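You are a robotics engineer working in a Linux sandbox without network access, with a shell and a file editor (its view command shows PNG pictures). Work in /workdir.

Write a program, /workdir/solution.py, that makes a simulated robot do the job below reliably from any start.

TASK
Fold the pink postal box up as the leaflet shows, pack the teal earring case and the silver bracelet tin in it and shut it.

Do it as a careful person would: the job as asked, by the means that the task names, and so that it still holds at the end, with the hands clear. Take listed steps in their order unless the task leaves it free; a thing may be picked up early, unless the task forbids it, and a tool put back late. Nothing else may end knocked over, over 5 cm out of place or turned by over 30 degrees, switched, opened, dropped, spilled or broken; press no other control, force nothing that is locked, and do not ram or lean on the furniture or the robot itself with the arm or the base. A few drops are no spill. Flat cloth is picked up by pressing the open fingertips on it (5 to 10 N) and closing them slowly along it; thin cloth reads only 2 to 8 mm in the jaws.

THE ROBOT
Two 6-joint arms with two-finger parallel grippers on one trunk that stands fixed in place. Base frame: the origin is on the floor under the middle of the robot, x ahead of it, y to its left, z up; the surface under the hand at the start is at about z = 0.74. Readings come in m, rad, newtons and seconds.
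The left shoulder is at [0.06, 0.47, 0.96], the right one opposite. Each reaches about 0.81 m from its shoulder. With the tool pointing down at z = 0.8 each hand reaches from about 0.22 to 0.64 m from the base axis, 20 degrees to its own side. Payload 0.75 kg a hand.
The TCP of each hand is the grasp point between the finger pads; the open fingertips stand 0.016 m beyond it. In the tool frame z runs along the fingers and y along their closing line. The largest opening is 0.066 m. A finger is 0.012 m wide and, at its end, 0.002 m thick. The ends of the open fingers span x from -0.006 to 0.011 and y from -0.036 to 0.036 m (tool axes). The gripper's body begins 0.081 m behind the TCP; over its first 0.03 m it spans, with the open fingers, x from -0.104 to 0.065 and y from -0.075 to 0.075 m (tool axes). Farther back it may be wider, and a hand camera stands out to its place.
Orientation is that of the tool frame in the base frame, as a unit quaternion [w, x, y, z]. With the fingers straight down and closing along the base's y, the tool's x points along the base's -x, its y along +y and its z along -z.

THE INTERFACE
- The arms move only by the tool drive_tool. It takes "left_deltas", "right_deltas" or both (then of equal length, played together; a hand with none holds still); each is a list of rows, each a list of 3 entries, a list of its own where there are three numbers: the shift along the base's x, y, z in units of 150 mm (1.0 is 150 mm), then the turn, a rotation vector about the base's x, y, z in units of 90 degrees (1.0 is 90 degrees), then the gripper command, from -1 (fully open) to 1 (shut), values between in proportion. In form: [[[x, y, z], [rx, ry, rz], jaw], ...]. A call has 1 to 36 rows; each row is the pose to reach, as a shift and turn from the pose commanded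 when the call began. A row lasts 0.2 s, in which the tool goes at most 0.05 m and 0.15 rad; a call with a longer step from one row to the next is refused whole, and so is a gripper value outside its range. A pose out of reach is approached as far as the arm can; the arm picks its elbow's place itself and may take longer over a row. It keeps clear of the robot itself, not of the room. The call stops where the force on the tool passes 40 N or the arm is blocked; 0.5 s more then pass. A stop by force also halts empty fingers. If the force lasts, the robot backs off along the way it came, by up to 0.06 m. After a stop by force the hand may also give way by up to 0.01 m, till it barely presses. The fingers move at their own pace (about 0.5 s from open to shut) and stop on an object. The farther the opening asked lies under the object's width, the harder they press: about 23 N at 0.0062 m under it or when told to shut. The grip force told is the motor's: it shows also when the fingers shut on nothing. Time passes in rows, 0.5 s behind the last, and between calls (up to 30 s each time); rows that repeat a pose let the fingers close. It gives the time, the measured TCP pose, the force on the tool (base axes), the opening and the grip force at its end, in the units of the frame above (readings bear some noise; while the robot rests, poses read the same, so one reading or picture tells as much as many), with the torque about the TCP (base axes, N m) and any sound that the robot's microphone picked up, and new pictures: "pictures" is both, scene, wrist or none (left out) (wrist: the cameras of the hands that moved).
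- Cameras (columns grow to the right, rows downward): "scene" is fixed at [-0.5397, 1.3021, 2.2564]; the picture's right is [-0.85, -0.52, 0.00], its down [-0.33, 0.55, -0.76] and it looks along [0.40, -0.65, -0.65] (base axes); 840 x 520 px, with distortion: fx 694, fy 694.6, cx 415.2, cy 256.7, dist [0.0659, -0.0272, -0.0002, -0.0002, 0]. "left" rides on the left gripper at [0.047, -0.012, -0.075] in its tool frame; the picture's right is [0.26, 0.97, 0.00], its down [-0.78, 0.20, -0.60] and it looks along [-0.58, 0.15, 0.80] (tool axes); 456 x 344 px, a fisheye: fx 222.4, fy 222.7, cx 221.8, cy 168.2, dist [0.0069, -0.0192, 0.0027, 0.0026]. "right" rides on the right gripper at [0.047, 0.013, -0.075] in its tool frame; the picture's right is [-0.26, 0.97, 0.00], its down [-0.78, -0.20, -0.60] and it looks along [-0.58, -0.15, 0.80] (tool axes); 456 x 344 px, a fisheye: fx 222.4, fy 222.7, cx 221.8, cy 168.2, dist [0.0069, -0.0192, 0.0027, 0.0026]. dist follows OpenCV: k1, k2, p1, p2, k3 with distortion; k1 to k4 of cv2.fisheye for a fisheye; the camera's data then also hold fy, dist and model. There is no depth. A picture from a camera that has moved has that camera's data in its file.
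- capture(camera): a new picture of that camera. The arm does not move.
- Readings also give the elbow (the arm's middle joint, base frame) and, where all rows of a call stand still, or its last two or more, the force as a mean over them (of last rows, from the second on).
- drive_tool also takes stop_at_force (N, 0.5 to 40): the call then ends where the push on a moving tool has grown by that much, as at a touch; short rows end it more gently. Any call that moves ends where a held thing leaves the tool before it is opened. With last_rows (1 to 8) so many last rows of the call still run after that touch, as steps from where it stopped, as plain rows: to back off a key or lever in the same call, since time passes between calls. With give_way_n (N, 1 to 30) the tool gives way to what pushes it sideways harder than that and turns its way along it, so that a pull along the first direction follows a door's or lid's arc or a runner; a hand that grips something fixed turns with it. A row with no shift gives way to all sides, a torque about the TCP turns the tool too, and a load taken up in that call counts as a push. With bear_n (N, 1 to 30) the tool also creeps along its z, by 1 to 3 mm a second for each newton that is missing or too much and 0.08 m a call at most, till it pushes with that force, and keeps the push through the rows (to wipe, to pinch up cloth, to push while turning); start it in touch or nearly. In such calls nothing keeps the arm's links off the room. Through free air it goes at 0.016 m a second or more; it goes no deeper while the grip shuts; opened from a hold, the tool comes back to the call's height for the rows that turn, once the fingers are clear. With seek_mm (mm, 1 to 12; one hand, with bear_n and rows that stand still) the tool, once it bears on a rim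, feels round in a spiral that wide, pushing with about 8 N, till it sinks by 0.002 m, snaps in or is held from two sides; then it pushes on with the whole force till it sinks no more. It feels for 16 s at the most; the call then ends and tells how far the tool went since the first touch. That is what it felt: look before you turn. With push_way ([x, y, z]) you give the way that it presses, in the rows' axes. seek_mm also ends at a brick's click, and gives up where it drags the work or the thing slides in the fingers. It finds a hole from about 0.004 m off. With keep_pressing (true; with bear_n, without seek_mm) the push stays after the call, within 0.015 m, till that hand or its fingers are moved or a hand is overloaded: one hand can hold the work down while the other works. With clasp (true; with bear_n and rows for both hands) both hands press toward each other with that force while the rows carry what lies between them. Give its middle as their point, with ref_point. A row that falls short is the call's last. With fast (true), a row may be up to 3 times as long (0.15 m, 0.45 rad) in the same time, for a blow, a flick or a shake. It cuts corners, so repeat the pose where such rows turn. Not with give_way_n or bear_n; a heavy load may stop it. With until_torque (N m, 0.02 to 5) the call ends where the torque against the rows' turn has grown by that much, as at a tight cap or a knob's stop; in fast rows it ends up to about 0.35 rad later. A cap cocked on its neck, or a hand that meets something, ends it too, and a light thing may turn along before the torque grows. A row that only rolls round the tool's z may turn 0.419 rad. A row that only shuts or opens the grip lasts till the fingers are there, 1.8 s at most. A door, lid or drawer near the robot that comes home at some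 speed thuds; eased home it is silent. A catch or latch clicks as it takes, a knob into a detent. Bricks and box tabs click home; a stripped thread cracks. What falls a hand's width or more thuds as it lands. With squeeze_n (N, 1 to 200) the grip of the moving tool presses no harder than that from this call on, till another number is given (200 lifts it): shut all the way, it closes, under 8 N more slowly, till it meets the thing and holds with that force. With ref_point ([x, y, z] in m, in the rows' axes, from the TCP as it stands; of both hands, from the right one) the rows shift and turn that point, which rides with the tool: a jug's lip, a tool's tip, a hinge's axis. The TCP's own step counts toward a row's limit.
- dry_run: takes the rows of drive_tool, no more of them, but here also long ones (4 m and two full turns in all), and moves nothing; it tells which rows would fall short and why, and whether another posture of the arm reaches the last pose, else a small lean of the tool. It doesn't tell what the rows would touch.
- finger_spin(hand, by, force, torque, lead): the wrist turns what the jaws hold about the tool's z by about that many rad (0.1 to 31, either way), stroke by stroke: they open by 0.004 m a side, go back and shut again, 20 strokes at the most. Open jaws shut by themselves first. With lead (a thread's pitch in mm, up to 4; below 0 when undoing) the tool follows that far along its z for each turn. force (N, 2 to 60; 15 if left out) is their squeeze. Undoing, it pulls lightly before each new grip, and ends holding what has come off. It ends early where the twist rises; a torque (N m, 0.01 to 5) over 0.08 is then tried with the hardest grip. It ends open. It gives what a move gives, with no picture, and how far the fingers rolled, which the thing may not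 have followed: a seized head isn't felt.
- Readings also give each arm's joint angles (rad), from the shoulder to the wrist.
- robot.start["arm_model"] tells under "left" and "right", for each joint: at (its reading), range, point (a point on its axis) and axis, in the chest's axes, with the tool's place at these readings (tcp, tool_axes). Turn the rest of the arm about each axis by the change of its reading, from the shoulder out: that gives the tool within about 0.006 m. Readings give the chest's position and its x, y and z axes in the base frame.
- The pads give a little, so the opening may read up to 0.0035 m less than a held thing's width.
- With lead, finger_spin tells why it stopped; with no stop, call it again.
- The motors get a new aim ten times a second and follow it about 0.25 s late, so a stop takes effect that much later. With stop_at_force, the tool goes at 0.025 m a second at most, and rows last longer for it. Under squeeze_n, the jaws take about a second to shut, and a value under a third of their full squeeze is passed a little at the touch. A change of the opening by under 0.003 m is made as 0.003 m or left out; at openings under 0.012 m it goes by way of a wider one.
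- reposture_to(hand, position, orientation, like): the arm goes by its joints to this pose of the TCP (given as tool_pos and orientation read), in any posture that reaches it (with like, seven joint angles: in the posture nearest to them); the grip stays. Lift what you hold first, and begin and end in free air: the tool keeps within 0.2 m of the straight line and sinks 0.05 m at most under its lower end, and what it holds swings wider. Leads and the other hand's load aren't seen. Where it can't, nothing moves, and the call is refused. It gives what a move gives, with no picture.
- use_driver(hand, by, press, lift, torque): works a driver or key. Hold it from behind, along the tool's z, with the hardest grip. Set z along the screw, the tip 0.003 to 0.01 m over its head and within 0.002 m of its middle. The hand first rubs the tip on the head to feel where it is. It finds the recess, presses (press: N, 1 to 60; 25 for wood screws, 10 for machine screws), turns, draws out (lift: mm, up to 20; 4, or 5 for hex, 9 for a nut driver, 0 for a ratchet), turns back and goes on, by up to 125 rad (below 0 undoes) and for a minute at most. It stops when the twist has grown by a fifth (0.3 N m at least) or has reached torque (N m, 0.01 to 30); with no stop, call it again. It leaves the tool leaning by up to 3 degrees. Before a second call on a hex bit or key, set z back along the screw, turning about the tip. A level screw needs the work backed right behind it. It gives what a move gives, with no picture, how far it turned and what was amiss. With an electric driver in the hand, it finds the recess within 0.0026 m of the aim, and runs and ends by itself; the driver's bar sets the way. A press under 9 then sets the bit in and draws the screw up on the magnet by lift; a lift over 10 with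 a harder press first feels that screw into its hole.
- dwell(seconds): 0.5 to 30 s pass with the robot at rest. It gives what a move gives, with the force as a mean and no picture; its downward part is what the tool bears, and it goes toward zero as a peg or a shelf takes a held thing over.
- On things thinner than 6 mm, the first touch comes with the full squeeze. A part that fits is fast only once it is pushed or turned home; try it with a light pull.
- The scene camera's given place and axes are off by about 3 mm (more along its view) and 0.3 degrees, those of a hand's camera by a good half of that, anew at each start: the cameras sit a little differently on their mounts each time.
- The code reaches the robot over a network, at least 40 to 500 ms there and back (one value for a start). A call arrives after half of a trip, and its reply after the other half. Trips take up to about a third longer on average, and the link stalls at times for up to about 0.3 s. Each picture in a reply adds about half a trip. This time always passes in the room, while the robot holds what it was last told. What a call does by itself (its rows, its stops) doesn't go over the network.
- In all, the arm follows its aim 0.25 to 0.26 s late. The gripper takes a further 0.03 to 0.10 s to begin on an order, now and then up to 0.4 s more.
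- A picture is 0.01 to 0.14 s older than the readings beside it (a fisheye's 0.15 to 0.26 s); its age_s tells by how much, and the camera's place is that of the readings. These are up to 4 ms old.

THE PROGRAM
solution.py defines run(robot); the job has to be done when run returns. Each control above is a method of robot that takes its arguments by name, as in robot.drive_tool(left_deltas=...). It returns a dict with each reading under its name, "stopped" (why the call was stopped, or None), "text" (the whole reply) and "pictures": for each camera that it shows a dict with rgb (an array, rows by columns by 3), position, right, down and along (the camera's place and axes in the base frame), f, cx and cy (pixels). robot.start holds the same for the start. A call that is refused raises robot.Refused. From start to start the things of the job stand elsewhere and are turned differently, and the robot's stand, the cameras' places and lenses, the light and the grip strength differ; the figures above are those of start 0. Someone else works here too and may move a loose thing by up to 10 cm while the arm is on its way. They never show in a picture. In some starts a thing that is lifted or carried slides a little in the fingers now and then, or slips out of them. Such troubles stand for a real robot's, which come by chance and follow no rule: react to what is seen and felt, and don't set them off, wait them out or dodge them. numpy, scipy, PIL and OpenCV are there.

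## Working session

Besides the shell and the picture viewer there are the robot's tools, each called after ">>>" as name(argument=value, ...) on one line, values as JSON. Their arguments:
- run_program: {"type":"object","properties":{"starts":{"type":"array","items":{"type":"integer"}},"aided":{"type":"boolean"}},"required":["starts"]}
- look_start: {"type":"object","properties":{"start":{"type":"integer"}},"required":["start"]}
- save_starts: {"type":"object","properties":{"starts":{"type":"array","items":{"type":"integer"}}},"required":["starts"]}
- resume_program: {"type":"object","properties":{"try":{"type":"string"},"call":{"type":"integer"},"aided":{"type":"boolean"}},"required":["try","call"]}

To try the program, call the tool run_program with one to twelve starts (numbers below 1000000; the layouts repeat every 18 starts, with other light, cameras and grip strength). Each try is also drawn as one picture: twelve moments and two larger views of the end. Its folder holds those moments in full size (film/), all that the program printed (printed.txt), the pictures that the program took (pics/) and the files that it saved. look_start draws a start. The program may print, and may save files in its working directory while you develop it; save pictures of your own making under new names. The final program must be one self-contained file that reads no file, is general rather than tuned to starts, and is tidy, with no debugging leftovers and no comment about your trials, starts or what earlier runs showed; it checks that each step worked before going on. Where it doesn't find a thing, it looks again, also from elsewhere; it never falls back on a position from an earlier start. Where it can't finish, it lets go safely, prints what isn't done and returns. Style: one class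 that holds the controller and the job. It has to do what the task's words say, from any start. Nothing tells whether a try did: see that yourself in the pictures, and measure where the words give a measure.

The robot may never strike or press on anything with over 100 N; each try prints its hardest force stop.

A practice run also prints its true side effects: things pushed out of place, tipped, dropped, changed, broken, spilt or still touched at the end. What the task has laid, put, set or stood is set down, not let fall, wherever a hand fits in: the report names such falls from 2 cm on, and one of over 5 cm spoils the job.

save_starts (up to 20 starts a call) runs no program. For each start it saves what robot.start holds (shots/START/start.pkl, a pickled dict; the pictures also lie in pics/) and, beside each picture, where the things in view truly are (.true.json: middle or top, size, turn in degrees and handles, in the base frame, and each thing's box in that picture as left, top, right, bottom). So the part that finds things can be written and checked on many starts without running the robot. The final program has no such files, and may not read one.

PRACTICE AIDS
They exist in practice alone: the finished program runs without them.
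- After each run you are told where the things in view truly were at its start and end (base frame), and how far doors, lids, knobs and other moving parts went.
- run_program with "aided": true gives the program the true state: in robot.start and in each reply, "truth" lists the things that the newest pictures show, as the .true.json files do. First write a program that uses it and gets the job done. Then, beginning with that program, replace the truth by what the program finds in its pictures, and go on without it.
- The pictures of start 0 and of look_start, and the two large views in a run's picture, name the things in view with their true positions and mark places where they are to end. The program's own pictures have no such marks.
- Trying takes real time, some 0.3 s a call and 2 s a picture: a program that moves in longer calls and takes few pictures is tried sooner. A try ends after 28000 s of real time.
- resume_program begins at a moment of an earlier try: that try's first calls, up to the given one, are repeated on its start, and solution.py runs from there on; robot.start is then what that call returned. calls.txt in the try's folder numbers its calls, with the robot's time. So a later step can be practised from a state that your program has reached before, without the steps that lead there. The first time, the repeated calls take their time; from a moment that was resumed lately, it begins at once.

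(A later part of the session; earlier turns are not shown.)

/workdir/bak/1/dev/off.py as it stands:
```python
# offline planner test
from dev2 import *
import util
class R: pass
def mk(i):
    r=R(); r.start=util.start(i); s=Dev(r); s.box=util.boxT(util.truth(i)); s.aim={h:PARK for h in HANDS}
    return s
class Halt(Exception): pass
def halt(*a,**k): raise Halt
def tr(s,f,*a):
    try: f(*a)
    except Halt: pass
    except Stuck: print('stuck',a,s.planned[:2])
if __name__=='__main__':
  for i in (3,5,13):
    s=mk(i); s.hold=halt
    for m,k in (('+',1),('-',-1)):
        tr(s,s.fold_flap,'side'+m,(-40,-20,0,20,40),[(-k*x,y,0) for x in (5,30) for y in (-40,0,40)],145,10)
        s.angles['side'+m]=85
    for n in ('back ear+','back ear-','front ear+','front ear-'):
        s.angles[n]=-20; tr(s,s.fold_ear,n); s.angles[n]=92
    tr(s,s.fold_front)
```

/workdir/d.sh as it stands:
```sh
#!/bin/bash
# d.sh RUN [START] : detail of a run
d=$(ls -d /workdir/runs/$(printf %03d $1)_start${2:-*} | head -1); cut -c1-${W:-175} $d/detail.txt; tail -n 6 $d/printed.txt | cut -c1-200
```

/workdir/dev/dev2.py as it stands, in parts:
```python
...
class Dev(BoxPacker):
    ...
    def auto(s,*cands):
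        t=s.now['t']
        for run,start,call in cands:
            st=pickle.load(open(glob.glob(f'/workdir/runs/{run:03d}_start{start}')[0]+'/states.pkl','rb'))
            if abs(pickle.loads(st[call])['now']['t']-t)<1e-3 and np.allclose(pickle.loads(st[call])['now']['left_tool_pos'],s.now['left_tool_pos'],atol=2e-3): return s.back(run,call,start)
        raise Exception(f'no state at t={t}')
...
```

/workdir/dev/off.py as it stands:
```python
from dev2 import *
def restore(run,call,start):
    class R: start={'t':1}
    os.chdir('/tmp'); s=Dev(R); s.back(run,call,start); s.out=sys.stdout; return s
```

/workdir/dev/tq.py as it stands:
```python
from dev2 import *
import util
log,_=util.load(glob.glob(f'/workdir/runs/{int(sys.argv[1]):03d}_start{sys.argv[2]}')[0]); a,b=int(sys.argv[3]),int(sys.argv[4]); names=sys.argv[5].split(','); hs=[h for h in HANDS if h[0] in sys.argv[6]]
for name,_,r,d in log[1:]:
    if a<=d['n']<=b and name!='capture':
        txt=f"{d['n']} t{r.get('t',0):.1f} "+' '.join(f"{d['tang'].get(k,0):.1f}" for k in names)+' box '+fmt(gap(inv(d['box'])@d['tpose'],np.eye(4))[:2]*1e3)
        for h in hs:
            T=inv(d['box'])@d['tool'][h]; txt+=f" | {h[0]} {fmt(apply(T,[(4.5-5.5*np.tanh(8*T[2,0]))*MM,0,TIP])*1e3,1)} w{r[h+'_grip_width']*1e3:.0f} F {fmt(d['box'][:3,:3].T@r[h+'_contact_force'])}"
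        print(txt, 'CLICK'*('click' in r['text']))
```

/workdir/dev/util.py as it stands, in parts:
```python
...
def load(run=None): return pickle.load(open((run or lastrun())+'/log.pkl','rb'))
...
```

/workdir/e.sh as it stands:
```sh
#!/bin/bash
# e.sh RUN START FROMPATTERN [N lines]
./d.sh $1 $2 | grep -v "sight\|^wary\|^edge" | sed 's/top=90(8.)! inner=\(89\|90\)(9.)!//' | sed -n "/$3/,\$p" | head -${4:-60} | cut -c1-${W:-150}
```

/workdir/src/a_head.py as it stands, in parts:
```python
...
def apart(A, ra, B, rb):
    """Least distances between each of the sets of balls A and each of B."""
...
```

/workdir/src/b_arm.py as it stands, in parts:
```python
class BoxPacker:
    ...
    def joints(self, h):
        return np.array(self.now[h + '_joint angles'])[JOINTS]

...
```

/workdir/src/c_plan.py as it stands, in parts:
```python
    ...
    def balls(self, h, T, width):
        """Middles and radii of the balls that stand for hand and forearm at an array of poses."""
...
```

>>> resume_program(try="071_start2", call=235, aided=true)

```text
start 2: the program crashed; ended at 688 s after 0 calls; force stops 0; side effects: none; picture: runs/072_start2/film.png
truly, at the start (base frame, m): pink postal box middle [0.432, 0.089, 0.741], turned -164.0 degrees; teal earring case middle [0.324, -0.427, 0.757], turned -34.0 degrees; pink postal box inside top [0.432, 0.087, 0.743], turned -164.0 degrees; silver bracelet tin middle [0.381, -0.358, 0.757], turned -40.0 degrees; pink postal box right side middle [0.321, 0.057, 0.741], turned to -0.0 degrees (shut 90.0, open 0.0); pink postal box right back ear middle [0.345, -0.027, 0.741], turned to 0.0 degrees (shut 90.0, open 0.0); grey order pad middle [0.353, -0.392, 0.744], turned -40.0 degrees; pink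 postal box right front ear middle [0.297, 0.141, 0.741], turned to -0.0 degrees (shut 90.0, open 0.0); pink postal box right lid wing middle [0.382, -0.112, 0.741], turned to 0.0 degrees (shut 90.0, open 0.0); pink postal box back wall middle [0.457, 0.001, 0.741], turned to -0.0 degrees (shut 90.0, open 0.0); pink postal box front wall middle [0.407, 0.176, 0.741], turned to -0.0 degrees (shut 90.0, open 0.0); pink postal box lid middle [0.48, -0.081, 0.741], turned to -0.0 degrees (shut 90.0, open 0.0); pink postal box wall top middle [0.398, 0.207, 0.741], turned to -0.0 degrees (shut 90.0, open 0.0); pink postal box lid flap middle [0.503, -0.158, 0.741], turned to -0.0 degrees (shut 90.0, open 0.0); pink postal box inner wall middle [0.389, 0.238, 0.741], turned to -0.0 degrees (shut 90.0, open 0.0); pink postal box left side middle [0.543, 0.121, 0.741], turned to -0.0 degrees (shut 90.0, open 0.0)
truly, at the end (base frame, m): pink postal box middle [0.386, 0.061, 0.741], turned -175.0 degrees; teal earring case middle [0.324, -0.427, 0.757], turned -34.0 degrees; pink postal box inside top [0.386, 0.059, 0.743], turned -175.0 degrees; silver bracelet tin middle [0.381, -0.358, 0.757], turned -40.0 degrees; pink postal box right back ear middle [0.333, -0.002, 0.771], turned to 88.9 degrees (shut 90.0, open 0.0); pink postal box back wall middle [0.393, -0.03, 0.741], turned to 0.0 degrees (shut 90.0, open 0.0); pink postal box left back ear middle [0.451, 0.008, 0.774], turned to 89.6 degrees (shut 90.0, open 0.0); pink postal box right side middle [0.299, 0.054, 0.771], turned to 88.8 degrees (shut 90.0, open 0.0); pink postal box left front ear middle [0.441, 0.124, 0.774], turned to 90.0 degrees (shut 90.0, open 0.0); pink postal box lid middle [0.401, -0.115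, 0.742], turned to 0.0 degrees (shut 90.0, open 0.0); pink postal box left side middle [0.475, 0.068, 0.77], turned to 83.3 degrees (shut 90.0, open 0.0); pink postal box right front ear middle [0.323, 0.115, 0.771], turned to 87.3 degrees (shut 90.0, open 0.0); pink postal box right lid wing middle [0.299, -0.126, 0.742], turned to 0.1 degrees (shut 90.0, open 0.0); pink postal box front wall middle [0.378, 0.151, 0.742], turned to 0.1 degrees (shut 90.0, open 0.0); pink postal box wall top middle [0.375, 0.184, 0.742], turned to -0.0 degrees (shut 90.0, open 0.0); pink postal box inner wall middle [0.373, 0.215, 0.742], turned to -0.0 degrees (shut 90.0, open 0.0)
truly, parts that move: pink postal box right side turns from 90 (shut) to 0 (open) degrees: -0 at the start, -0 to 150.1 on the way, 88.8 at the end; pink postal box right back ear turns from 90 (shut) to 0 (open) degrees: 0 at the start, -40.7 to 152.1 on the way, 88.9 at the end; pink postal box right front ear turns from 90 (shut) to 0 (open) degrees: -0 at the start, -40.7 to 153.6 on the way, 87.3 at the end; pink postal box right lid wing turns from 90 (shut) to 0 (open) degrees: 0 at the start, 0 to 0.1 on the way, 0.1 at the end; pink postal box back wall turns from 90 (shut) to 0 (open) degrees: -0 at the start, -0.4 to 0.2 on the way, 0 at the end; pink postal box front wall turns from 90 (shut) to 0 (open) degrees: -0 at the start, -0 to 0.3 on the way, 0.1 at the end; pink postal box lid turns from 90 (shut) to 0 (open) degrees: -0 at the start, -0.2 to 0.2 on the way, 0 at the end; pink postal box wall top turns from 90 (shut) to 0 (open) degrees: -0 at the start, -0 to -0 on the way, -0 at the end
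Traceback (most recent call last):
  File "/workdir/dev/dev2.py", line 108, in main
    try: f(s)
         ~^^^
  File "solution.py", line 4, in job
    s.quiet=('roll','lift','pinch'); s.auto((71,0,217),(71,10,217),(71,2,235),(71,4,196)); s.go(6,7)
                                     ~~~~~~^^^^^^^^^^^^^^^^^^^^^^^^^^^^^^^^^^^^^^^^^^^^^^
  File "/workdir/dev/dev2.py", line 53, in auto
    raise Exception(f'no state at t={t}')
Exception: no state at t=688.0

During handling of the above exception, another exception occurred:

Traceback (most recent call last):
  File "solution.py", line 5, in run
    def run(robot): main(robot,job)
                    ~~~~^^^^^^^^^^^
  File "/workdir/dev/dev2.py", line 111, in main
    finally: s.dump()
             ~~~~~~^^
  File "/workdir/dev/dev2.py", line 61, in dump
    s.states['lens']={h:s.pack_view(v) for h,v in s.lens.items()}
                                                  ^^^^^^
AttributeError: 'Dev' object has no attribute 'lens'
```

```bash
cd /workdir; sed -i "s/\['now'\]\['t'\]-t)<1e-3/['now']['t']-t)<1.5/" dev/dev2.py; grep -n "abs(pickle" dev/dev2.py | cut -c1-120
```

```text
52:            if abs(pickle.loads(st[call])['now']['t']-t)<1.5 and np.allclose(pickle.loads(st[call])['now']['left_tool
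```

>>> resume_program(try="071_start2", call=235, aided=true)

```text
start 2: the program ran to its end; ended at 1073 s after 192 calls; force stops 1, the hardest at 40 N; side effects: none; picture: runs/073_start2/film.png
truly, at the start (base frame, m): pink postal box middle [0.432, 0.089, 0.741], turned -164.0 degrees; teal earring case middle [0.324, -0.427, 0.757], turned -34.0 degrees; pink postal box inside top [0.432, 0.087, 0.743], turned -164.0 degrees; silver bracelet tin middle [0.381, -0.358, 0.757], turned -40.0 degrees; pink postal box right side middle [0.321, 0.057, 0.741], turned to -0.0 degrees (shut 90.0, open 0.0); pink postal box right back ear middle [0.345, -0.027, 0.741], turned to 0.0 degrees (shut 90.0, open 0.0); grey order pad middle [0.353, -0.392, 0.744], turned -40.0 degrees; pink postal box right front ear middle [0.297, 0.141, 0.741], turned to -0.0 degrees (shut 90.0, open 0.0); pink postal box right lid wing middle [0.382, -0.112, 0.741], turned to 0.0 degrees (shut 90.0, open 0.0); pink postal box back wall middle [0.457, 0.001, 0.741], turned to -0.0 degrees (shut 90.0, open 0.0); pink postal box front wall middle [0.407, 0.176, 0.741], turned to -0.0 degrees (shut 90.0, open 0.0); pink postal box lid middle [0.48, -0.081, 0.741], turned to -0.0 degrees (shut 90.0, open 0.0); pink postal box wall top middle [0.398, 0.207, 0.741], turned to -0.0 degrees (shut 90.0, open 0.0); pink postal box lid flap middle [0.503, -0.158, 0.741], turned to -0.0 degrees (shut 90.0, open 0.0); pink postal box inner wall middle [0.389, 0.238, 0.741], turned to -0.0 degrees (shut 90.0, open 0.0); pink postal box left side middle [0.543, 0.121, 0.741], turned to -0.0 degrees (shut 90.0, open 0.0)
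truly, at the end (base frame, m): pink postal box middle [0.424, 0.1, 0.741], turned -174.0 degrees; teal earring case middle [0.324, -0.427, 0.757], turned -34.0 degrees; pink postal box inside top [0.425, 0.099, 0.743], turned -174.0 degrees; silver bracelet tin middle [0.381, -0.358, 0.757], turned -40.0 degrees; pink postal box lid middle [0.443, -0.072, 0.765], turned to -0.9 degrees (shut 90.0, open 0.0); pink postal box lid flap middle [0.452, -0.151, 0.781], turned to 1.1 degrees (shut 90.0, open 0.0); pink postal box left lid wing middle [0.546, -0.064, 0.765], turned to 0.2 degrees (shut 90.0, open 0.0); pink postal box back wall middle [0.434, 0.011, 0.748], turned to 12.2 degrees (shut 90.0, open 0.0); pink postal box left back ear middle [0.489, 0.048, 0.772], turned to 88.7 degrees (shut 90.0, open 0.0); pink postal box right back ear middle [0.372, 0.027, 0.772], turned to 72.4 degrees (shut 90.0, open 0.0); pink postal box right lid wing middle [0.341, -0.086, 0.765], turned to 0.4 degrees (shut 90.0, open 0.0); pink postal box right side middle [0.337, 0.091, 0.771], turned to 87.5 degrees (shut 90.0, open 0.0); pink postal box left side middle [0.512, 0.11, 0.771], turned to 86.4 degrees (shut 90.0, open 0.0); pink postal box inner wall middle [0.416, 0.175, 0.808], turned to 73.2 degrees (shut 90.0, open 0.0); pink postal box right front ear middle [0.36, 0.153, 0.772], turned to 88.7 degrees (shut 90.0, open 0.0); pink postal box wall top middle [0.414, 0.199, 0.79], turned to 25.8 degrees (shut 90.0, open 0.0)
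truly, parts that move: pink postal box right side turns from 90 (shut) to 0 (open) degrees: -0 at the start, -0 to 89.9 on the way, 87.5 at the end; pink postal box right back ear turns from 90 (shut) to 0 (open) degrees: 0 at the start, 0 to 90.3 on the way, 72.4 at the end; pink postal box right front ear turns from 90 (shut) to 0 (open) degrees: -0 at the start, -0 to 109.7 on the way, 88.7 at the end; pink postal box right lid wing turns from 90 (shut) to 0 (open) degrees: 0 at the start, 0 to 0.4 on the way, 0.4 at the end; pink postal box back wall turns from 90 (shut) to 0 (open) degrees: -0 at the start, -0.1 to 39.3 on the way, 12.2 at the end; pink postal box front wall turns from 90 (shut) to 0 (open) degrees: -0 at the start, -0 to 91.5 on the way, 50.8 at the end; pink postal box lid turns from 90 (shut) to 0 (open) degrees: -0 at the start, -1 to 11.1 on the way, -0.9 at the end; pink postal box wall top turns from 90 (shut) to 0 (open) degrees: -0 at the start, -0 to 60.4 on the way, 25.8 at the end
locking the inner wall: the hand does not get to its place
locking the inner wall: the hand does not get to its place
locking the inner wall: stopped in row 1 (right hand): the force on the tool passed its limit at 40 N (the readings are from after the stop); the commanded pose is now the measured one
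STUCK locking the inner wall did not work
```

```bash
cd /workdir; W=170 ./d.sh 73 | head -75
```

```text
== lifting the inner wall #235 t=688 real=0
plan left 0.1 at 0.39,0.06,184
  stroke -8,10,0,1 hold -9,26 z -0.1,-0.1,-1.0
  look #237 r sh 0.81 n 110 err -3,3,-0,-0.5 
  look #242 l sh 0.67 n 47 err -4,0,-0,-0.8 
edge #247 [-1.5  0.6] 9
    lift  #249 box -3,-0,-0,-0.4 top=20 inner=46 eF-=90 | l -12.4,-146.7,54.6 F 5,-9,3 w66
  look #251 l sh 0.62 n 34 err -3,2,-1,-0.7 top=10(4)! inner=10(18)!
  inspect #258  sh 0.83 n 399 err -2,2,0,-0.4 top=11(4)! inner=11(18)!
== locking the inner wall #258 t=746 real=21
plan left 1.9 at 0.39,0.06,184
  stroke 0,0,-15,1 hold -8,32 z -0.1,-0.8,-0.6
  look #259 r sh 0.78 n 119 err -5,2,1,-0.5 
  look #264 l sh 0.78 n 138 err -3,1,-0,-0.3 
   >> 280 stopped in row 3 (left hand): the held thing left the tool; the commanded pose is now the measured one
   >> 284 stopped in row 2 (left hand): the held thing left the tool; the commanded pose is now the measured one
   >> 286 stopped (left hand): the held thing left the tool; the commanded pose is now the measured one
  inspect #308  sh 0.87 n 407 err -2,1,0,-0.5 front=52(52) top=49(26)! inner=49(71)!
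== locking the inner wall #308 t=831 real=62
plan left 2.0 at 0.39,0.06,186
  stroke -15,0,-30,1 hold 0,34 z 0.1,-0.6,-0.8
  look #309 r sh 0.80 n 143 err -2,1,1,-0.7 
RECOVER 312 None []
  inspect #320  sh 0.80 n 584 err -3,3,0,-0.7 top=49(26)! inner=49(71)!
== locking the inner wall #320 t=861 real=72
plan left 1.8 at 0.39,0.05,186
  stroke -15,0,-15,1 hold -1,29 z -0.1,-0.8,-0.6
  look #322 r sh 0.92 n 248 err -4,1,2,-0.9 
  look #325 l sh 0.82 n 120 err -2,1,1,-1.1 
wary #362 side+ 12 88
  inspect #362  sh 0.88 n 472 err -4,1,0,-0.3 front=53(52) top=50(26)! inner=50(72)! eF+=79(89)!
== locking the inner wall #362 t=945 real=111
plan left 1.8 at 0.39,0.06,186
  stroke 0,0,-15,1 hold -8,32 z -0.1,-0.8,-0.6
  look #363 r sh 0.91 n 179 err -4,3,1,-0.5 
  look #367 l sh 0.86 n 130 err -2,-1,0,-1.0 
   >> 378 stopped in row 3 (left hand): the held thing left the tool; the commanded pose is now the measured one
RECOVER 386 None []
wary #394 back 44 14
wary #394 side+ 20 82
  inspect #394  sh 0.90 n 522 err -4,3,0,-0.8 front=42(40) top=43(16)! inner=43(72)! eF+=92(89) w+=-4(0)!
== locking the inner wall #394 t=1005 real=140
plan left 2.6 at 0.40,0.06,186
  stroke -15,0,-30,1 hold 0,34 z 0.1,-0.6,-0.8
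  look #396 r sh 0.85 n 166 err -2,5,1,-0.4 
  look #400 l sh 0.65 n 138 err -3,-1,0,-0.7 
   >> 411 stopped in row 2 (left hand): the held thing left the tool; the commanded pose is now the measured one
   >> 418 stopped in row 1 (right hand): the force on the tool passed its limit at 40 N (the readings are from after the stop); the commanded pose is now the me
RECOVER 418 None []
  inspect #427  sh 0.88 n 564 err -4,1,0,-0.4 front=51(51) top=50(26)! inner=50(73)! eB+=69(72) w+=-5(0)!
STUCK 427 locking the inner wall did not work [('go', 104), ('achieve', 1574)]
locking the inner wall: the hand does not get to its place
locking the inner wall: the hand does not get to its place
locking the inner wall: stopped in row 1 (right hand): the force on the tool passed its limit at 40 N (the readings are from after the stop); the commanded pose is now the measured one
STUCK locking the inner wall did not work
```

```bash
cd /workdir/dev; python3 tq.py 73 2 264 302 front,top,inner,'front ear+','front ear-' l | cut -c1-120; grep -c . ../runs/073_start2/calls.txt
```

```text
264 t758.9 -0.0 4.5 17.9 87.2 89.9 box 5,-2 | l -1.0,-194.8,74.2 w0 F -2,-0,-3 
265 t761.2 -0.0 4.5 17.9 87.2 89.9 box 3,-1 | l -1.6,-193.0,5.7 w0 F 2,-0,0 
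266 t762.5 -0.0 4.6 17.7 87.2 89.9 box 3,-0 | l -1.7,-172.8,2.9 w0 F 4,-4,5 
267 t763.6 3.4 9.0 23.8 87.2 89.9 box 3,-0 | l -3.0,-166.3,20.0 w0 F 1,-1,-5 
268 t765.0 8.8 11.0 27.2 87.2 89.9 box 3,-0 | l -1.4,-158.2,38.1 w0 F -5,2,-6 
269 t766.4 16.0 14.2 32.7 87.2 89.9 box 3,-0 | l -2.2,-148.0,56.7 w5 F -0,-1,-7 
270 t767.5 26.0 14.8 35.1 87.2 89.9 box 3,-0 | l -2.2,-136.4,70.1 w18 F 0,-1,-7 
271 t768.7 38.9 14.8 33.7 87.2 89.9 box 3,-0 | l -2.3,-123.7,79.0 w31 F 1,-4,-5 
272 t769.9 49.6 16.1 37.0 87.2 89.9 box 3,-0 | l -2.9,-108.2,82.0 w44 F 5,-4,2 
273 t771.0 64.1 16.1 37.0 87.5 89.9 box 3,-0 | l -4.0,-86.8,82.7 w54 F 5,-4,1 
274 t772.4 77.9 15.2 34.8 88.6 89.9 box 3,-0 | l -3.9,-64.5,82.8 w54 F 6,-5,3 
275 t773.6 85.6 16.1 37.5 89.3 89.9 box 3,-0 | l -3.6,-50.9,76.9 w55 F 5,-4,4 
276 t774.7 90.5 22.5 45.1 90.1 91.7 box 3,-0 | l -4.2,-41.9,66.1 w54 F 6,-7,4 
277 t776.1 90.5 36.0 48.4 90.1 93.0 box 3,-0 | l -4.8,-38.9,60.7 w54 F 7,-7,4 
278 t777.3 90.5 51.4 53.7 90.1 95.0 box 3,-0 | l -4.9,-37.1,48.4 w54 F 5,-7,5 
279 t778.4 90.4 45.7 77.2 90.0 93.3 box 3,-0 | l -4.4,-37.0,36.1 w51 F 5,-7,5 
280 t780.3 90.2 42.5 94.7 89.8 92.0 box 3,-0 | l -4.7,-40.0,26.7 w42 F -0,1,1 
281 t781.1 90.2 42.7 95.3 89.8 92.0 box 3,-0 | l -4.5,-40.2,26.3 w42 F 2,-3,6 
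282 t781.9 90.2 43.1 95.3 89.8 92.0 box 3,-0 | l -4.4,-40.1,25.5 w42 F 2,-3,5 
283 t782.7 90.2 43.2 95.3 89.8 92.0 box 3,-0 | l -4.4,-40.1,25.4 w42 F 1,-3,5 
284 t784.6 89.2 45.0 108.8 89.6 89.5 box 3,-0 | l -4.3,-47.1,22.2 w28 F -1,3,1 
285 t785.4 89.2 45.0 108.9 89.6 89.5 box 3,-0 | l -4.3,-47.1,22.3 w28 F 2,-3,4 
286 t786.7 89.2 45.0 109.2 89.6 89.5 box 3,-0 | l -4.3,-47.1,22.0 w28 F -3,3,-0 
287 t787.5 89.2 45.0 109.2 89.6 89.5 box 3,-0 | l -4.3,-47.1,22.1 w28 F -4,2,0 
288 t789.1 89.6 42.0 115.1 89.6 89.6 box 4,-3 | l -1.7,-51.7,24.9 w24 F -1,2,-2 
289 t790.8 89.6 41.2 115.8 89.6 89.6 box 5,-6 | l -0.8,-54.9,23.0 w25 F 0,-0,3 
290 t791.9 89.8 41.7 117.8 89.6 89.6 box 5,-8 | l -1.0,-56.1,18.2 w25 F 2,-1,1 
291 t793.5 90.4 52.7 122.3 90.0 89.9 box 4,-1 | l -1.7,-55.8,17.7 w12 F 4,-6,1 
292 t795.7 90.4 60.0 119.5 90.0 90.0 box 4,0 | l -3.3,-56.0,12.2 w8 F -1,-0,15 
293 t798.6 89.4 47.5 113.4 89.6 89.6 box 4,-8 | l -1.5,-55.9,9.3 w26 F 1,-2,-2 
294 t800.5 89.3 45.9 113.7 89.6 89.5 box 5,-9 | l -0.6,-57.3,22.3 w25 F -2,2,-3 
295 t801.7 89.2 45.4 113.2 89.6 89.5 box 6,-9 | l 0.1,-57.4,26.0 w25 F -8,8,-5 
296 t803.4 90.5 58.5 121.0 90.0 90.0 box 5,-2 | l -1.0,-58.2,25.7 w8 F -6,5,-0 
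297 t805.2 90.4 60.2 119.3 90.0 90.0 box 4,-3 | l -1.8,-58.9,18.3 w8 F -2,1,17 
298 t807.6 89.0 48.3 109.6 89.5 89.5 box 5,-10 | l -1.2,-58.5,20.8 w26 F 4,-6,-0 
299 t808.9 88.8 47.1 108.3 89.5 89.5 box 5,-9 | l -1.5,-56.8,32.5 w26 F -4,5,-3 
300 t810.7 90.5 56.2 121.6 90.0 90.0 box 4,-4 | l -2.4,-58.7,32.7 w10 F -2,1,-4 
301 t813.0 90.5 58.9 120.6 90.0 90.0 box 6,-10 | l 0.7,-66.5,5.2 w8 F -5,5,2 
302 t815.7 89.1 47.4 111.4 89.6 89.5 box 5,-12 | l -0.7,-60.4,27.3 w26 F 1,-3,-1 
427
```

```bash
cd /workdir/dev; ../e.sh 71 4 "locking" 30 | grep -v "^ *look\|stroke"; python3 tq.py 71 4 252 345 front,top,inner,'side+','side-' lr | awk -F'|' '{print $1 "|" $2 "|" $3}' | cut -c1-135 | awk 'NR>6' | head -75
```

```text
258 t755.6 82.8 66.6 10.0 84.9 87.3 box -2,-0 | l 11.0,-44.9,63.8 w55 F 1,-2,-6 | r -2.1,35.6,4.3 w0 F 1,-1,20 
259 t757.0 86.8 72.7 16.2 85.5 87.3 box -2,-0 | l 10.7,-38.9,57.8 w55 F 6,-6,2 | r -2.1,35.6,4.3 w0 F 0,-1,21 
260 t758.2 87.0 90.4 17.7 90.0 89.0 box -2,-0 | l 12.2,-37.5,45.0 w55 F 6,-6,2 | r -2.1,35.6,4.3 w0 F 1,0,21 
261 t759.4 88.1 96.9 26.2 90.0 90.0 box -2,-0 | l 12.2,-38.1,33.3 w52 F 6,-6,5 | r -2.1,35.5,4.4 w0 F 1,-1,21 
262 t760.5 88.7 97.5 43.5 90.2 90.2 box -2,-0 | l 11.5,-42.6,22.5 w40 F 5,-5,6 | r -2.2,35.6,4.3 w0 F 1,-1,20 
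263 t762.0 88.9 97.5 57.6 90.2 90.2 box -2,-0 | l 10.6,-47.1,14.4 w31 F -1,2,5 | r -2.2,35.8,4.3 w0 F 2,0,21 
264 t763.0 89.0 97.0 63.6 90.2 90.2 box -2,-0 | l 10.5,-49.5,14.0 w26 F -7,7,-1 | r -2.2,35.8,4.3 w0 F 1,0,21 
265 t764.2 89.0 96.5 64.3 90.2 90.2 box -2,-0 | l 13.1,-50.5,18.2 w24 F -3,4,-3 | r -2.1,35.7,4.3 w0 F 1,-0,21 
266 t765.4 89.0 96.2 64.7 90.2 90.2 box -2,-0 | l 16.1,-52.0,20.5 w25 F -1,3,-2 | r -2.1,35.7,4.3 w0 F 1,0,21 
267 t766.6 89.0 96.2 64.7 90.2 90.2 box -2,-0 | l 15.7,-52.1,20.7 w24 F -1,5,4 | r -2.1,35.6,4.3 w0 F 1,-1,20 
268 t768.1 89.0 90.7 72.5 90.1 90.2 box -2,-0 | l 15.6,-52.2,21.1 w20 F 2,1,4 | r -2.1,35.6,4.3 w0 F 1,-1,21 
269 t770.1 89.0 89.3 74.4 90.1 90.2 box -2,-0 | l 15.2,-52.3,20.9 w20 F 2,2,28 | r -2.4,35.5,4.1 w0 F 0,-2,20 
270 t772.5 89.0 80.3 87.6 90.0 90.1 box -2,-0 | l 15.0,-56.1,12.9 w27 F -0,3,4 | r -2.2,35.5,4.3 w0 F 1,-1,22 
271 t773.9 89.0 80.3 87.5 89.9 90.1 box -2,-1 | l 14.7,-58.7,24.6 w27 F -2,2,-1 | r -2.1,35.5,4.3 w0 F 0,-0,21 
272 t775.1 89.0 80.4 87.5 89.9 90.1 box -2,-1 | l 15.7,-58.6,25.7 w26 F -2,4,-0 | r -2.1,35.6,4.3 w0 F -0,-1,21 
273 t776.3 88.7 83.4 79.0 89.9 90.1 box -2,-0 | l 15.4,-55.7,26.2 w26 F -5,6,-1 | r -2.1,35.6,4.3 w0 F 0,-1,22 
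274 t778.1 89.1 77.1 92.6 89.7 90.1 box -2,-1 | l 15.4,-55.2,27.1 w15 F -2,4,0 | r -2.1,35.6,4.3 w0 F 1,-0,21 
275 t780.0 89.2 76.5 93.6 88.4 90.1 box -2,-1 | l 15.1,-55.3,26.7 w15 F 6,-2,26 | r -2.4,35.4,4.2 w0 F 1,-1,21 
276 t782.4 89.2 74.4 97.0 88.4 90.1 box -2,-1 | l 12.5,-59.6,20.3 w26 F -4,2,2 | r -2.2,35.5,4.3 w0 F 2,0,22 
277 t783.8 89.2 74.4 96.9 88.4 90.1 box -2,-1 | l 14.5,-59.9,33.7 w26 F -2,1,-1 | r -2.2,35.5,4.3 w0 F 0,-0,22 
278 t785.0 89.2 74.5 96.8 88.4 90.1 box -2,-1 | l 15.4,-59.1,31.6 w26 F 2,-1,-1 | r -2.2,35.5,4.3 w0 F 2,-0,21 
279 t786.2 89.2 74.5 96.8 88.3 90.1 box -2,-1 | l 14.5,-56.0,33.9 w26 F -4,4,-1 | r -2.2,35.5,4.3 w0 F 1,0,21 
280 t788.1 89.7 70.6 103.5 88.3 90.1 box -2,-1 | l 14.2,-56.6,34.2 w11 F -1,-1,-1 | r -2.1,35.6,4.3 w0 F 1,-0,20 
281 t790.1 90.3 69.3 105.8 88.2 90.1 box -2,-1 | l 13.5,-56.5,33.5 w11 F 5,-5,31 | r -2.4,35.5,4.2 w0 F 1,-1,20 
282 t792.5 88.5 76.0 83.7 88.4 90.1 box -2,-1 | l 13.5,-54.1,29.0 w26 F -1,1,1 | r -2.2,35.5,4.3 w0 F 1,0,21 
283 t794.8 51.7 54.2 59.3 86.0 90.0 box -2,-1 | l 14.0,-58.6,114.0 w36 F 0,0,-4 | r -2.2,35.5,4.3 w0 F 3,1,21 
284 t797.0 51.7 54.2 59.3 86.0 90.0 box -2,-1 | l 13.6,-58.4,114.6 w36 F -1,1,-4 | r 0.2,35.6,82.8 w0 F -6,-7,-5 
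285 t801.0 51.7 54.2 59.3 86.0 90.0 box -2,-1 | l 13.0,-58.2,115.7 w36 F -1,0,-4 | r 12.1,52.9,201.8 w66 F -1,-2,0 
286 t804.2 51.7 54.2 59.3 86.0 90.0 box -2,-1 | l -0.2,-41.2,176.6 w66 F -5,1,-0 | r 12.2,52.8,201.8 w66 F -2,-2,1 
289 t811.0 51.7 54.2 59.3 86.0 90.0 box -3,-0 | l -0.3,-40.4,175.3 w66 F -1,0,-1 | r 20.1,35.6,83.7 w0 F 6,6,1 
290 t813.1 51.6 54.2 59.3 86.0 90.3 box -1,-0 | l 1.9,-41.8,171.9 w66 F 1,1,-1 | r 20.7,34.4,12.4 w0 F 3,2,1 
291 t815.4 51.4 54.2 59.3 87.9 92.0 box -5,-2 | l 1.9,-41.8,171.9 w66 F -0,0,-1 | r 16.8,32.7,6.5 w0 F -3,-4,24 
292 t819.4 51.4 54.2 59.3 88.0 92.0 box -5,-2 | l 15.0,-158.2,121.8 w56 F -0,-1,0 | r 16.6,32.7,6.4 w0 F 1,1,25 
293 t821.9 51.4 54.2 59.3 88.0 92.0 box -1,-1 | l 15.2,-158.5,49.6 w56 F 5,0,2 | r 20.4,34.1,9.6 w0 F 2,2,25 
294 t824.1 51.4 54.2 59.3 87.9 92.0 box -1,-1 | l 16.6,-93.7,48.7 w59 F 6,-2,3 | r 20.4,34.1,9.6 w0 F 1,1,26 
295 t825.1 51.4 54.2 59.3 87.9 92.0 box -1,-1 | l 15.7,-86.1,48.6 w52 F 6,-3,4 | r 20.4,34.1,9.6 w0 F 2,1,25 
296 t826.1 51.4 54.2 59.3 87.9 92.0 box -1,-1 | l 14.7,-78.3,54.2 w46 F 2,-1,-3 | r 20.4,34.1,9.6 w0 F 2,1,25 
297 t827.2 66.0 54.2 59.3 87.9 92.0 box -1,-1 | l 14.1,-64.3,62.1 w49 F 2,-2,-6 | r 20.4,34.2,9.5 w0 F 2,1,24 
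298 t828.6 81.9 54.2 59.3 87.9 92.0 box -1,-1 | l 13.0,-47.6,63.3 w52 F 4,-4,-4 | r 20.4,34.3,9.5 w0 F 1,1,25 
299 t830.1 82.0 54.1 59.3 87.9 92.0 box -1,-1 | l 13.2,-42.9,55.9 w56 F 7,-6,2 | r 20.4,34.3,9.5 w0 F 2,1,25 
300 t831.3 82.1 54.1 61.2 87.9 91.9 box -1,-1 | l 13.9,-40.6,44.3 w55 F 7,-6,2 | r 20.3,34.2,9.5 w0 F 2,1,26 
301 t832.5 84.0 49.3 79.0 87.9 91.7 box -1,-1 | l 12.6,-41.1,33.8 w52 F 5,-6,4 | r 20.2,34.3,9.5 w0 F 2,0,25 
302 t833.7 86.9 51.5 91.5 88.0 91.7 box -1,-1 | l 12.9,-43.7,21.2 w42 F 5,-4,3 | r 20.2,34.3,9.4 w0 F 2,-0,25 
303 t834.7 88.7 64.3 92.4 88.0 91.6 box -1,-0 | l 13.7,-47.7,12.6 w32 F -1,1,3 | r 19.9,34.5,9.4 w0 F -1,-3,24 
304 t835.6 88.7 68.4 93.2 88.0 91.5 box -1,-0 | l 15.3,-49.5,11.8 w26 F -6,7,-1 | r 19.9,34.5,9.4 w0 F -2,-4,24 
305 t836.8 88.8 69.8 94.3 88.0 91.5 box -1,-0 | l 17.9,-53.8,17.7 w26 F 3,-1,-1 | r 19.9,34.5,9.4 w0 F -1,-4,25 
306 t838.0 88.8 70.6 94.1 88.0 91.5 box -1,-0 | l 16.5,-54.5,18.3 w26 F 5,-1,0 | r 19.9,34.5,9.4 w0 F -1,-2,24 
307 t839.2 88.9 71.5 95.0 88.0 91.5 box -1,-0 | l 14.8,-55.8,17.7 w26 F 4,0,-0 | r 19.9,34.5,9.4 w0 F -0,-4,24 
308 t841.3 90.0 69.5 110.5 88.1 91.5 box -1,-0 | l 14.0,-57.6,18.1 w9 F -0,2,5 | r 19.6,34.4,9.2 w0 F -1,-1,24 
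309 t843.1 89.9 71.0 109.1 88.2 91.5 box -1,-0 | l 13.0,-57.7,9.3 w9 F -3,3,12 | r 19.5,34.4,9.1 w0 F -1,-2,22 
310 t845.5 89.9 69.5 109.0 88.2 91.5 box -2,-2 | l 10.6,-60.9,9.6 w26 F -1,1,-0 | r 19.8,34.4,9.1 w0 F -0,-1,24 
311 t846.9 89.8 69.5 109.0 88.2 91.5 box -2,-2 | l 10.8,-60.1,26.1 w26 F -1,2,-2 | r 19.8,34.4,9.1 w0 F -0,-2,24 
312 t848.0 89.8 69.5 108.9 88.2 91.5 box -2,-2 | l 13.7,-58.5,25.8 w26 F -3,3,-2 | r 19.8,34.5,9.1 w0 F 0,-2,24 
313 t849.2 89.8 69.6 108.8 88.2 91.5 box -2,-2 | l 13.7,-56.4,27.9 w26 F -3,2,-1 | r 19.8,34.5,9.1 w0 F 0,-1,24 
314 t851.0 90.0 70.3 109.7 88.2 91.5 box -2,-1 | l 14.5,-58.0,27.7 w8 F 1,-1,1 | r 19.6,34.7,9.1 w0 F -0,-1,24 
315 t853.0 90.0 71.9 108.3 88.2 91.4 box -2,-1 | l 13.5,-58.1,25.0 w8 F 1,-2,24 | r 19.3,34.9,8.9 w0 F 0,-1,24 
316 t855.4 89.9 72.7 106.3 88.3 91.4 box -2,-1 | l 14.8,-56.2,20.5 w26 F 3,-2,1 | r 19.6,34.8,9.0 w0 F -0,-1,25 
317 t856.8 89.8 73.0 106.0 88.3 91.4 box -2,-1 | l 14.9,-56.6,34.7 w26 F -1,1,-0 | r 19.5,34.9,9.0 w0 F -0,-2,24 
318 t858.5 89.9 73.3 106.8 88.3 91.4 box -2,0 | l 15.1,-56.9,34.9 w8 F -1,1,0 | r 19.4,35.1,8.9 w0 F -0,-1,24 
319 t860.5 90.0 77.4 102.9 88.5 91.4 box -2,0 | l 14.9,-56.9,33.4 w8 F 4,-2,30 | r 19.1,35.2,8.5 w0 F 1,0,23 
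320 t862.9 89.9 77.8 101.3 88.5 91.4 box -2,0 | l 14.7,-56.0,27.1 w26 F 2,-1,-1 | r 19.4,35.2,8.7 w0 F -0,-1,25 
321 t865.2 89.7 78.1 101.0 88.4 91.4 box -2,0 | l 14.9,-57.4,113.7 w36 F 1,-0,-4 | r 19.4,35.2,8.7 w0 F 1,-1,24 
322 t867.5 89.6 79.1 100.0 88.6 91.2 box 2,2 | l 14.5,-57.1,114.4 w36 F 0,-1,-3 | r 20.4,37.1,83.9 w0 F -8,-10,-5 
323 t870.7 89.6 79.7 99.5 88.6 91.2 box 2,2 | l 13.7,-56.9,115.5 w36 F 0,-0,-4 | r -21.3,62.4,195.1 w66 F 6,5,-2 
324 t872.9 89.6 79.7 99.5 88.6 91.2 box 2,2 | l 99.3,-20.7,139.6 w66 F -2,4,-0 | r -21.1,62.4,195.5 w66 F 6,6,-1 
327 t883.1 89.6 79.7 99.5 88.6 91.2 box -3,-1 | l 94.6,-25.5,139.0 w66 F -0,3,-1 | r 41.6,148.6,194.9 w0 F -2,-1,3 
328 t886.9 89.6 79.7 99.5 88.6 91.2 box -3,-1 | l 94.6,-25.7,139.1 w66 F -1,2,0 | r -0.7,36.1,84.1 w0 F 2,4,0 
329 t889.0 89.6 79.7 99.5 88.6 91.2 box -3,-1 | l 94.3,-26.6,138.6 w66 F -1,1,-0 | r -0.8,34.2,12.5 w0 F -2,-2,-0 
330 t891.2 89.6 80.3 98.9 88.7 91.2 box -3,-1 | l 94.3,-26.7,138.7 w66 F -0,1,-1 | r -0.6,35.2,1.3 w0 F -3,-8,15 
331 t895.6 89.6 80.3 98.9 88.7 91.2 box -3,-0 | l -15.4,-55.8,117.6 w28 F 4,-1,-1 | r -0.4,35.6,1.3 w0 F -2,-5,17 CLICK
332 t897.5 89.6 80.3 98.9 88.7 91.2 box -2,-0 | l -16.3,-59.2,110.7 w35 F 1,0,-4 | r 0.6,35.6,1.6 w0 F -3,-6,17 
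333 t899.7 89.6 80.3 98.9 88.7 91.2 box -2,-0 | l -16.5,-58.7,112.3 w35 F -2,1,-3 | r 0.3,34.1,81.9 w0 F 0,-0,-5 
334 t902.8 89.6 80.3 98.9 88.7 91.2 box -2,-0 | l -16.9,-58.7,113.0 w35 F -3,1,-4 | r 28.5,16.9,142.2 w66 F -2,-8,1 
335 t906.0 89.6 80.3 98.9 88.7 91.2 box -2,-0 | l -18.8,-31.8,141.2 w66 F -3,2,-1 | r 28.7,17.0,142.2 w66 F -2,-7,1 
338 t919.0 89.6 80.3 98.9 88.7 91.2 box -4,-1 | l -20.6,-32.3,141.6 w66 F -2,1,-0 | r 47.6,531.8,327.4 w66 F 2,-1,0 ../e.sh: line 3: ./d.sh: No such file or directory
```

```bash
cd /workdir/dev; python3 tq.py 73 2 308 314 front,back,'side+','side-','back ear+','back ear-' r | cut -c1-120;  python3 tq.py 73 2 376 390 front,top,inner,back,'side+','side-' lr | cut -c1-140; python3 tq.py 73 2 410 420 front,top,inner,back,'side+','side-' lr | cut -c1-140
```

```text
309 t841.7 51.7 -0.1 85.7 80.0 89.2 89.8 box 2,-1 | r -14.8,18.5,121.3 w0 F 4,3,-1 
310 t843.8 51.7 -0.1 85.7 80.0 89.2 89.8 box 2,-1 | r -20.9,13.8,59.8 w0 F -1,-1,-0 
311 t845.0 51.7 -0.1 85.7 80.0 89.2 89.8 box 2,-1 | r -22.9,28.3,39.4 w0 F -1,-1,-0 
312 t846.1 51.7 -0.1 85.7 80.0 89.2 89.8 box 2,-1 | r -22.0,29.1,38.6 w0 F 5,5,0 
313 t846.9 51.7 -0.1 85.7 80.0 89.2 89.8 box 2,-1 | r -22.0,29.0,38.7 w0 F 3,4,-0 
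314 t847.7 51.7 -0.1 85.7 80.0 89.2 89.8 box 2,-1 | r -22.1,28.9,38.8 w0 F -1,-1,-0 
376 t977.3 80.4 32.7 72.5 0.2 89.0 86.4 box 2,1 | l -3.7,-41.8,55.8 w54 F 5,-9,2 | r -3.0,35.4,4.4 w0 F 2,3,25 
377 t978.6 79.8 36.6 80.8 0.2 89.0 86.7 box 2,1 | l -3.3,-40.1,44.9 w57 F 6,-7,2 | r -3.0,35.4,4.4 w0 F 3,2,26 
378 t980.4 80.8 16.3 108.0 0.1 89.3 89.3 box 1,1 | l -3.2,-40.8,32.7 w50 F -1,0,3 | r -3.3,35.0,5.6 w0 F -1,1,2 
379 t981.1 80.9 14.0 110.3 -0.0 89.3 89.3 box 1,1 | l -3.2,-40.9,32.8 w50 F 3,-4,3 | r -3.3,34.9,5.7 w0 F -0,-0,1 
380 t982.0 80.9 13.7 110.5 0.1 89.4 89.4 box 2,1 | l -3.3,-40.8,32.7 w50 F 3,-4,3 | r -3.7,35.2,4.6 w0 F -2,-4,21 
381 t982.7 80.8 13.5 110.7 0.1 89.4 89.4 box 2,1 | l -3.4,-40.9,32.7 w50 F 3,-4,3 | r -3.7,35.2,4.6 w0 F -2,-4,21 
382 t983.9 82.1 4.1 120.6 0.1 89.6 89.6 box 2,1 | l -3.6,-40.4,31.8 w48 F 7,-7,14 | r -3.8,35.3,4.6 w0 F -2,-3,21 
383 t985.5 82.9 4.4 121.5 0.1 89.6 89.7 box 2,1 | l -3.3,-39.9,29.7 w47 F -5,10,11 | r -3.9,35.2,4.6 w0 F -2,-3,20 
384 t986.7 83.0 4.4 121.7 0.1 89.6 89.7 box 2,1 | l -3.0,-40.4,29.6 w47 F -7,15,3 | r -3.2,34.4,4.8 w0 F -2,-5,21 
385 t987.9 83.3 4.9 121.8 0.0 89.7 89.7 box 3,-1 | l -1.5,-41.7,29.0 w47 F -5,13,8 | r -1.6,33.2,4.8 w0 F -1,-6,21 
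386 t989.0 83.8 5.7 122.2 0.0 89.7 89.7 box 4,-2 | l -0.9,-43.2,27.6 w46 F -3,14,9 | r -0.4,32.2,4.7 w0 F -3,-8,19 
387 t989.9 84.0 6.0 122.0 0.1 89.8 89.8 box 4,-3 | l -0.8,-43.1,27.0 w46 F -1,3,-2 | r -0.1,32.1,4.6 w0 F -1,-4,21 
388 t990.7 84.1 6.0 122.2 -0.1 89.8 89.8 box 4,-3 | l -0.7,-43.2,27.1 w46 F 0,1,-2 | r 0.1,32.3,5.4 w0 F 1,1,1 
389 t993.9 21.4 9.2 86.6 39.3 84.8 81.7 box -7,-2 | l -12.6,-45.9,135.8 w49 F -8,10,-5 | r -5.1,27.1,18.8 w0 F 0,-1,5 
390 t996.6 36.2 11.7 84.9 20.1 83.8 81.7 box -10,5 | l -14.1,-47.1,137.8 w49 F -3,4,-3 | r 5.2,76.4,111.4 w15 F 2,2,-2 
410 t1040.4 88.9 36.1 108.9 11.6 85.9 86.4 box 3,2 | l -15.4,-41.4,20.7 w42 F 10,-9,3 | r 1.0,41.2,5.2 w0 F 0,-3,21 
411 t1041.8 89.6 41.2 115.9 11.6 86.6 86.8 box 3,2 | l -15.4,-44.9,16.9 w27 F 2,-2,0 | r 1.2,41.7,6.0 w0 F 4,4,3 
412 t1042.6 89.8 41.4 117.5 11.6 86.8 86.8 box 3,2 | l -15.1,-45.8,15.0 w27 F -10,10,-1 | r 1.2,41.6,6.2 w0 F 4,3,2 
413 t1043.4 89.9 42.1 118.4 11.6 86.9 86.9 box 3,2 | l -14.8,-47.1,13.4 w27 F -10,11,-1 | r 0.9,41.3,5.4 w0 F -2,-2,22 
414 t1044.2 89.9 42.1 118.5 11.6 87.0 87.0 box 3,2 | l -14.8,-47.2,13.3 w27 F -9,12,-2 | r 0.9,41.2,5.4 w0 F -3,-2,23 
415 t1045.3 90.2 42.5 121.9 11.6 87.1 87.1 box 3,2 | l -11.5,-52.1,17.9 w27 F 6,-5,-0 | r 0.8,41.1,5.4 w0 F -3,-2,23 
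416 t1046.5 90.3 43.0 122.0 11.6 87.2 87.2 box 3,2 | l -12.1,-52.9,19.5 w27 F 8,-3,-0 | r 0.8,41.1,5.4 w0 F -3,-3,23 
417 t1047.6 90.4 45.4 122.5 11.6 87.4 87.3 box 3,2 | l -14.0,-55.0,17.3 w27 F 3,3,0 | r 0.7,41.0,5.4 w0 F -3,-2,22 
418 t1048.4 90.5 54.0 122.6 11.7 87.5 87.5 box 3,1 | l -13.7,-54.0,17.3 w10 F -4,2,1 | r 0.9,40.8,6.3 w0 F 5,3,1 
419 t1049.2 90.5 57.5 121.6 11.7 87.6 87.6 box 3,2 | l -13.9,-54.3,17.2 w8 F 1,-1,-1 | r 0.9,40.8,6.4 w0 F 4,2,0 
420 t1049.9 90.5 58.7 120.8 11.7 87.6 87.6 box 3,2 | l -13.9,-54.4,17.2 w8 F 1,-1,-1 | r 0.7,40.7,6.5 w0 F -0,-1,-1 
```

```bash
cd /workdir/dev; cat > /tmp/q.py <<'EOF'
from off import *
import util
s=restore(73,308,2)
log,_=util.load('/workdir/runs/073_start2')
for name,_,r,d in log[1:]:
    if d['n'] in (308,309,310,312):
        print(d['n'],name,r['text'][:200].replace('\n',' ') if d['n']==309 else '')
        if name!='capture':
            for h in HANDS: print('  ',h,d['tool'][h][:3,3],d['tool'][h][:3,2],np.array(r[h+'_joint angles']),r[h+'_elbow'])
            A,ra=s.balls('left',d['tool']['left'][None],.066); B,rb=s.balls('right',d['tool']['right'][None],0.)
            print('  apart',apart(A,ra,B,rb))
print(s.limits)
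EOF
PYTHONPATH=. python3 /tmp/q.py
```

```text
Traceback (most recent call last):
  File "/tmp/q.py", line 1, in <module>
    from off import *
  File "/workdir/dev/off.py", line 1, in <module>
    from dev2 import *
  File "/workdir/dev/dev2.py", line 4, in <module>
    exec(compile(SRC,_p,'exec'))
    ~~~~^^^^^^^^^^^^^^^^^^^^^^^^
  File "/tmp/_all_8217.py", line 10, in <module>
    import cv2
ModuleNotFoundError: No module named 'cv2'
```

```bash
cd /workdir/dev; echo $PYTHONPATH; cp /tmp/q.py q.py; python3 q.py
```

```text
308 capture 
309 drive_tool t: 841.7 left_tool_pos: [0.4132, 0.1995, 0.913] left_orientation: [-0.363, -0.488, 0.769, -0.198] left_contact_force: [1.8, -0.3, 0.1] left_torque: [-0.04, -0.05, -0.11] left_grip_width: 0.066 left_gr
   left [0.4222 0.1957 0.9147] [-0.3289 -0.682  -0.6533] [0.316 0.478 0.    1.632 0.86  1.353 1.105] [0.242, 0.411, 1.1991]
   right [0.4082 0.0315 0.8758] [-0.0801  0.4726 -0.8776] [0.843 0.796 0.    1.033 0.482 1.016 2.061] [0.2301, -0.2789, 1.127]
  apart [[0.1284]]
310 drive_tool 
   left [0.4222 0.1957 0.9146] [-0.3289 -0.682  -0.6533] [0.316 0.478 0.    1.634 0.86  1.353 1.105] [0.242, 0.411, 1.1991]
   right [0.4135 0.0363 0.8149] [-0.0637  0.4916 -0.8685] [0.841 0.89  0.    1.072 0.534 0.873 1.97 ] [0.2399, -0.268, 1.102]
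  apart [[0.1141]]
312 drive_tool 
   left [0.4222 0.1957 0.9147] [-0.3289 -0.682  -0.6533] [0.316 0.478 0.    1.634 0.86  1.353 1.105] [0.241, 0.411, 1.1989]
   right [0.4161 0.0215 0.7938] [-0.0666  0.4756 -0.8771] [0.822 0.899 0.    1.126 0.545 0.84  1.955] [0.2451, -0.2711, 1.0999]
  apart [[0.126]]
[[-3.0543  3.0543]
 [-1.8151  1.2217]
 [ 0.0349  3.1067]
 [-3.0543  3.0543]
 [-1.8326  2.1991]
 [-3.0543  3.0543]]
```

```bash
cd /workdir/dev; cat > q.py <<'EOF'
from off import *
import util
log,_=util.load('/workdir/runs/073_start2')
for name,_,r,d in log[1:]:
    if d['n'] in (280,286):
        print(d['n'],name,repr(r['stopped']),[l for l in r['text'].split('\n') if not l.startswith(('left_','right_','chest'))], [k for k in r if not k.startswith(('left','right'))])
EOF
python3 q.py; grep -h ">>" ../runs/0[4-7]*/detail.txt | sed 's/^ *>> [0-9]* //; s/[0-9][0-9.]*/N/g' | sort | uniq -c | sort -rn | head -20
```

```text
280 drive_tool 'stopped in row 3 (left hand): the held thing left the tool; the commanded pose is now the measured one' ['t: 780.3', "left joints allow a turn about the tool's z of: [3.84, -2.269]", 'stopped in row 3 (left hand): the held thing left the tool; the commanded pose is now the measured one'] ['stopped', 'text', 't', 'chest position', 'chest axes', 'stopped in row 3 (left hand)']
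286 reposture_to 'stopped (left hand): the held thing left the tool; the commanded pose is now the measured one' ['t: 786.7', 'stopped (left hand): the held thing left the tool; the commanded pose is now the measured one'] ['stopped', 'text', 't', 'chest position', 'chest axes', 'stopped (left hand)']
    225 stops so far: N, the hardest at N N
      9 stopped in row N (left hand): the held thing left the tool; the commanded pose is now the measured one
      7 stopped in row N (left hand): the force on the tool passed its limit at N N (the readings are from after the stop); the commanded pose is now the mea
      6 heard: click, click
      5 stopped in row N (left hand): the force on the tool passed its limit at N N (the readings are from after the stop); the commanded pose is now the me
      3 stopped in row N (right hand): the force on the tool passed its limit at N N (the readings are from after the stop); the commanded pose is now the me
      1 stopped (left hand): the held thing left the tool; the commanded pose is now the measured one
      1 left hand out of reach, approached as far as the arm can: row N (row N: the arm would meet the robot's body; short by N m and N rad)
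      1 heard: thud
```

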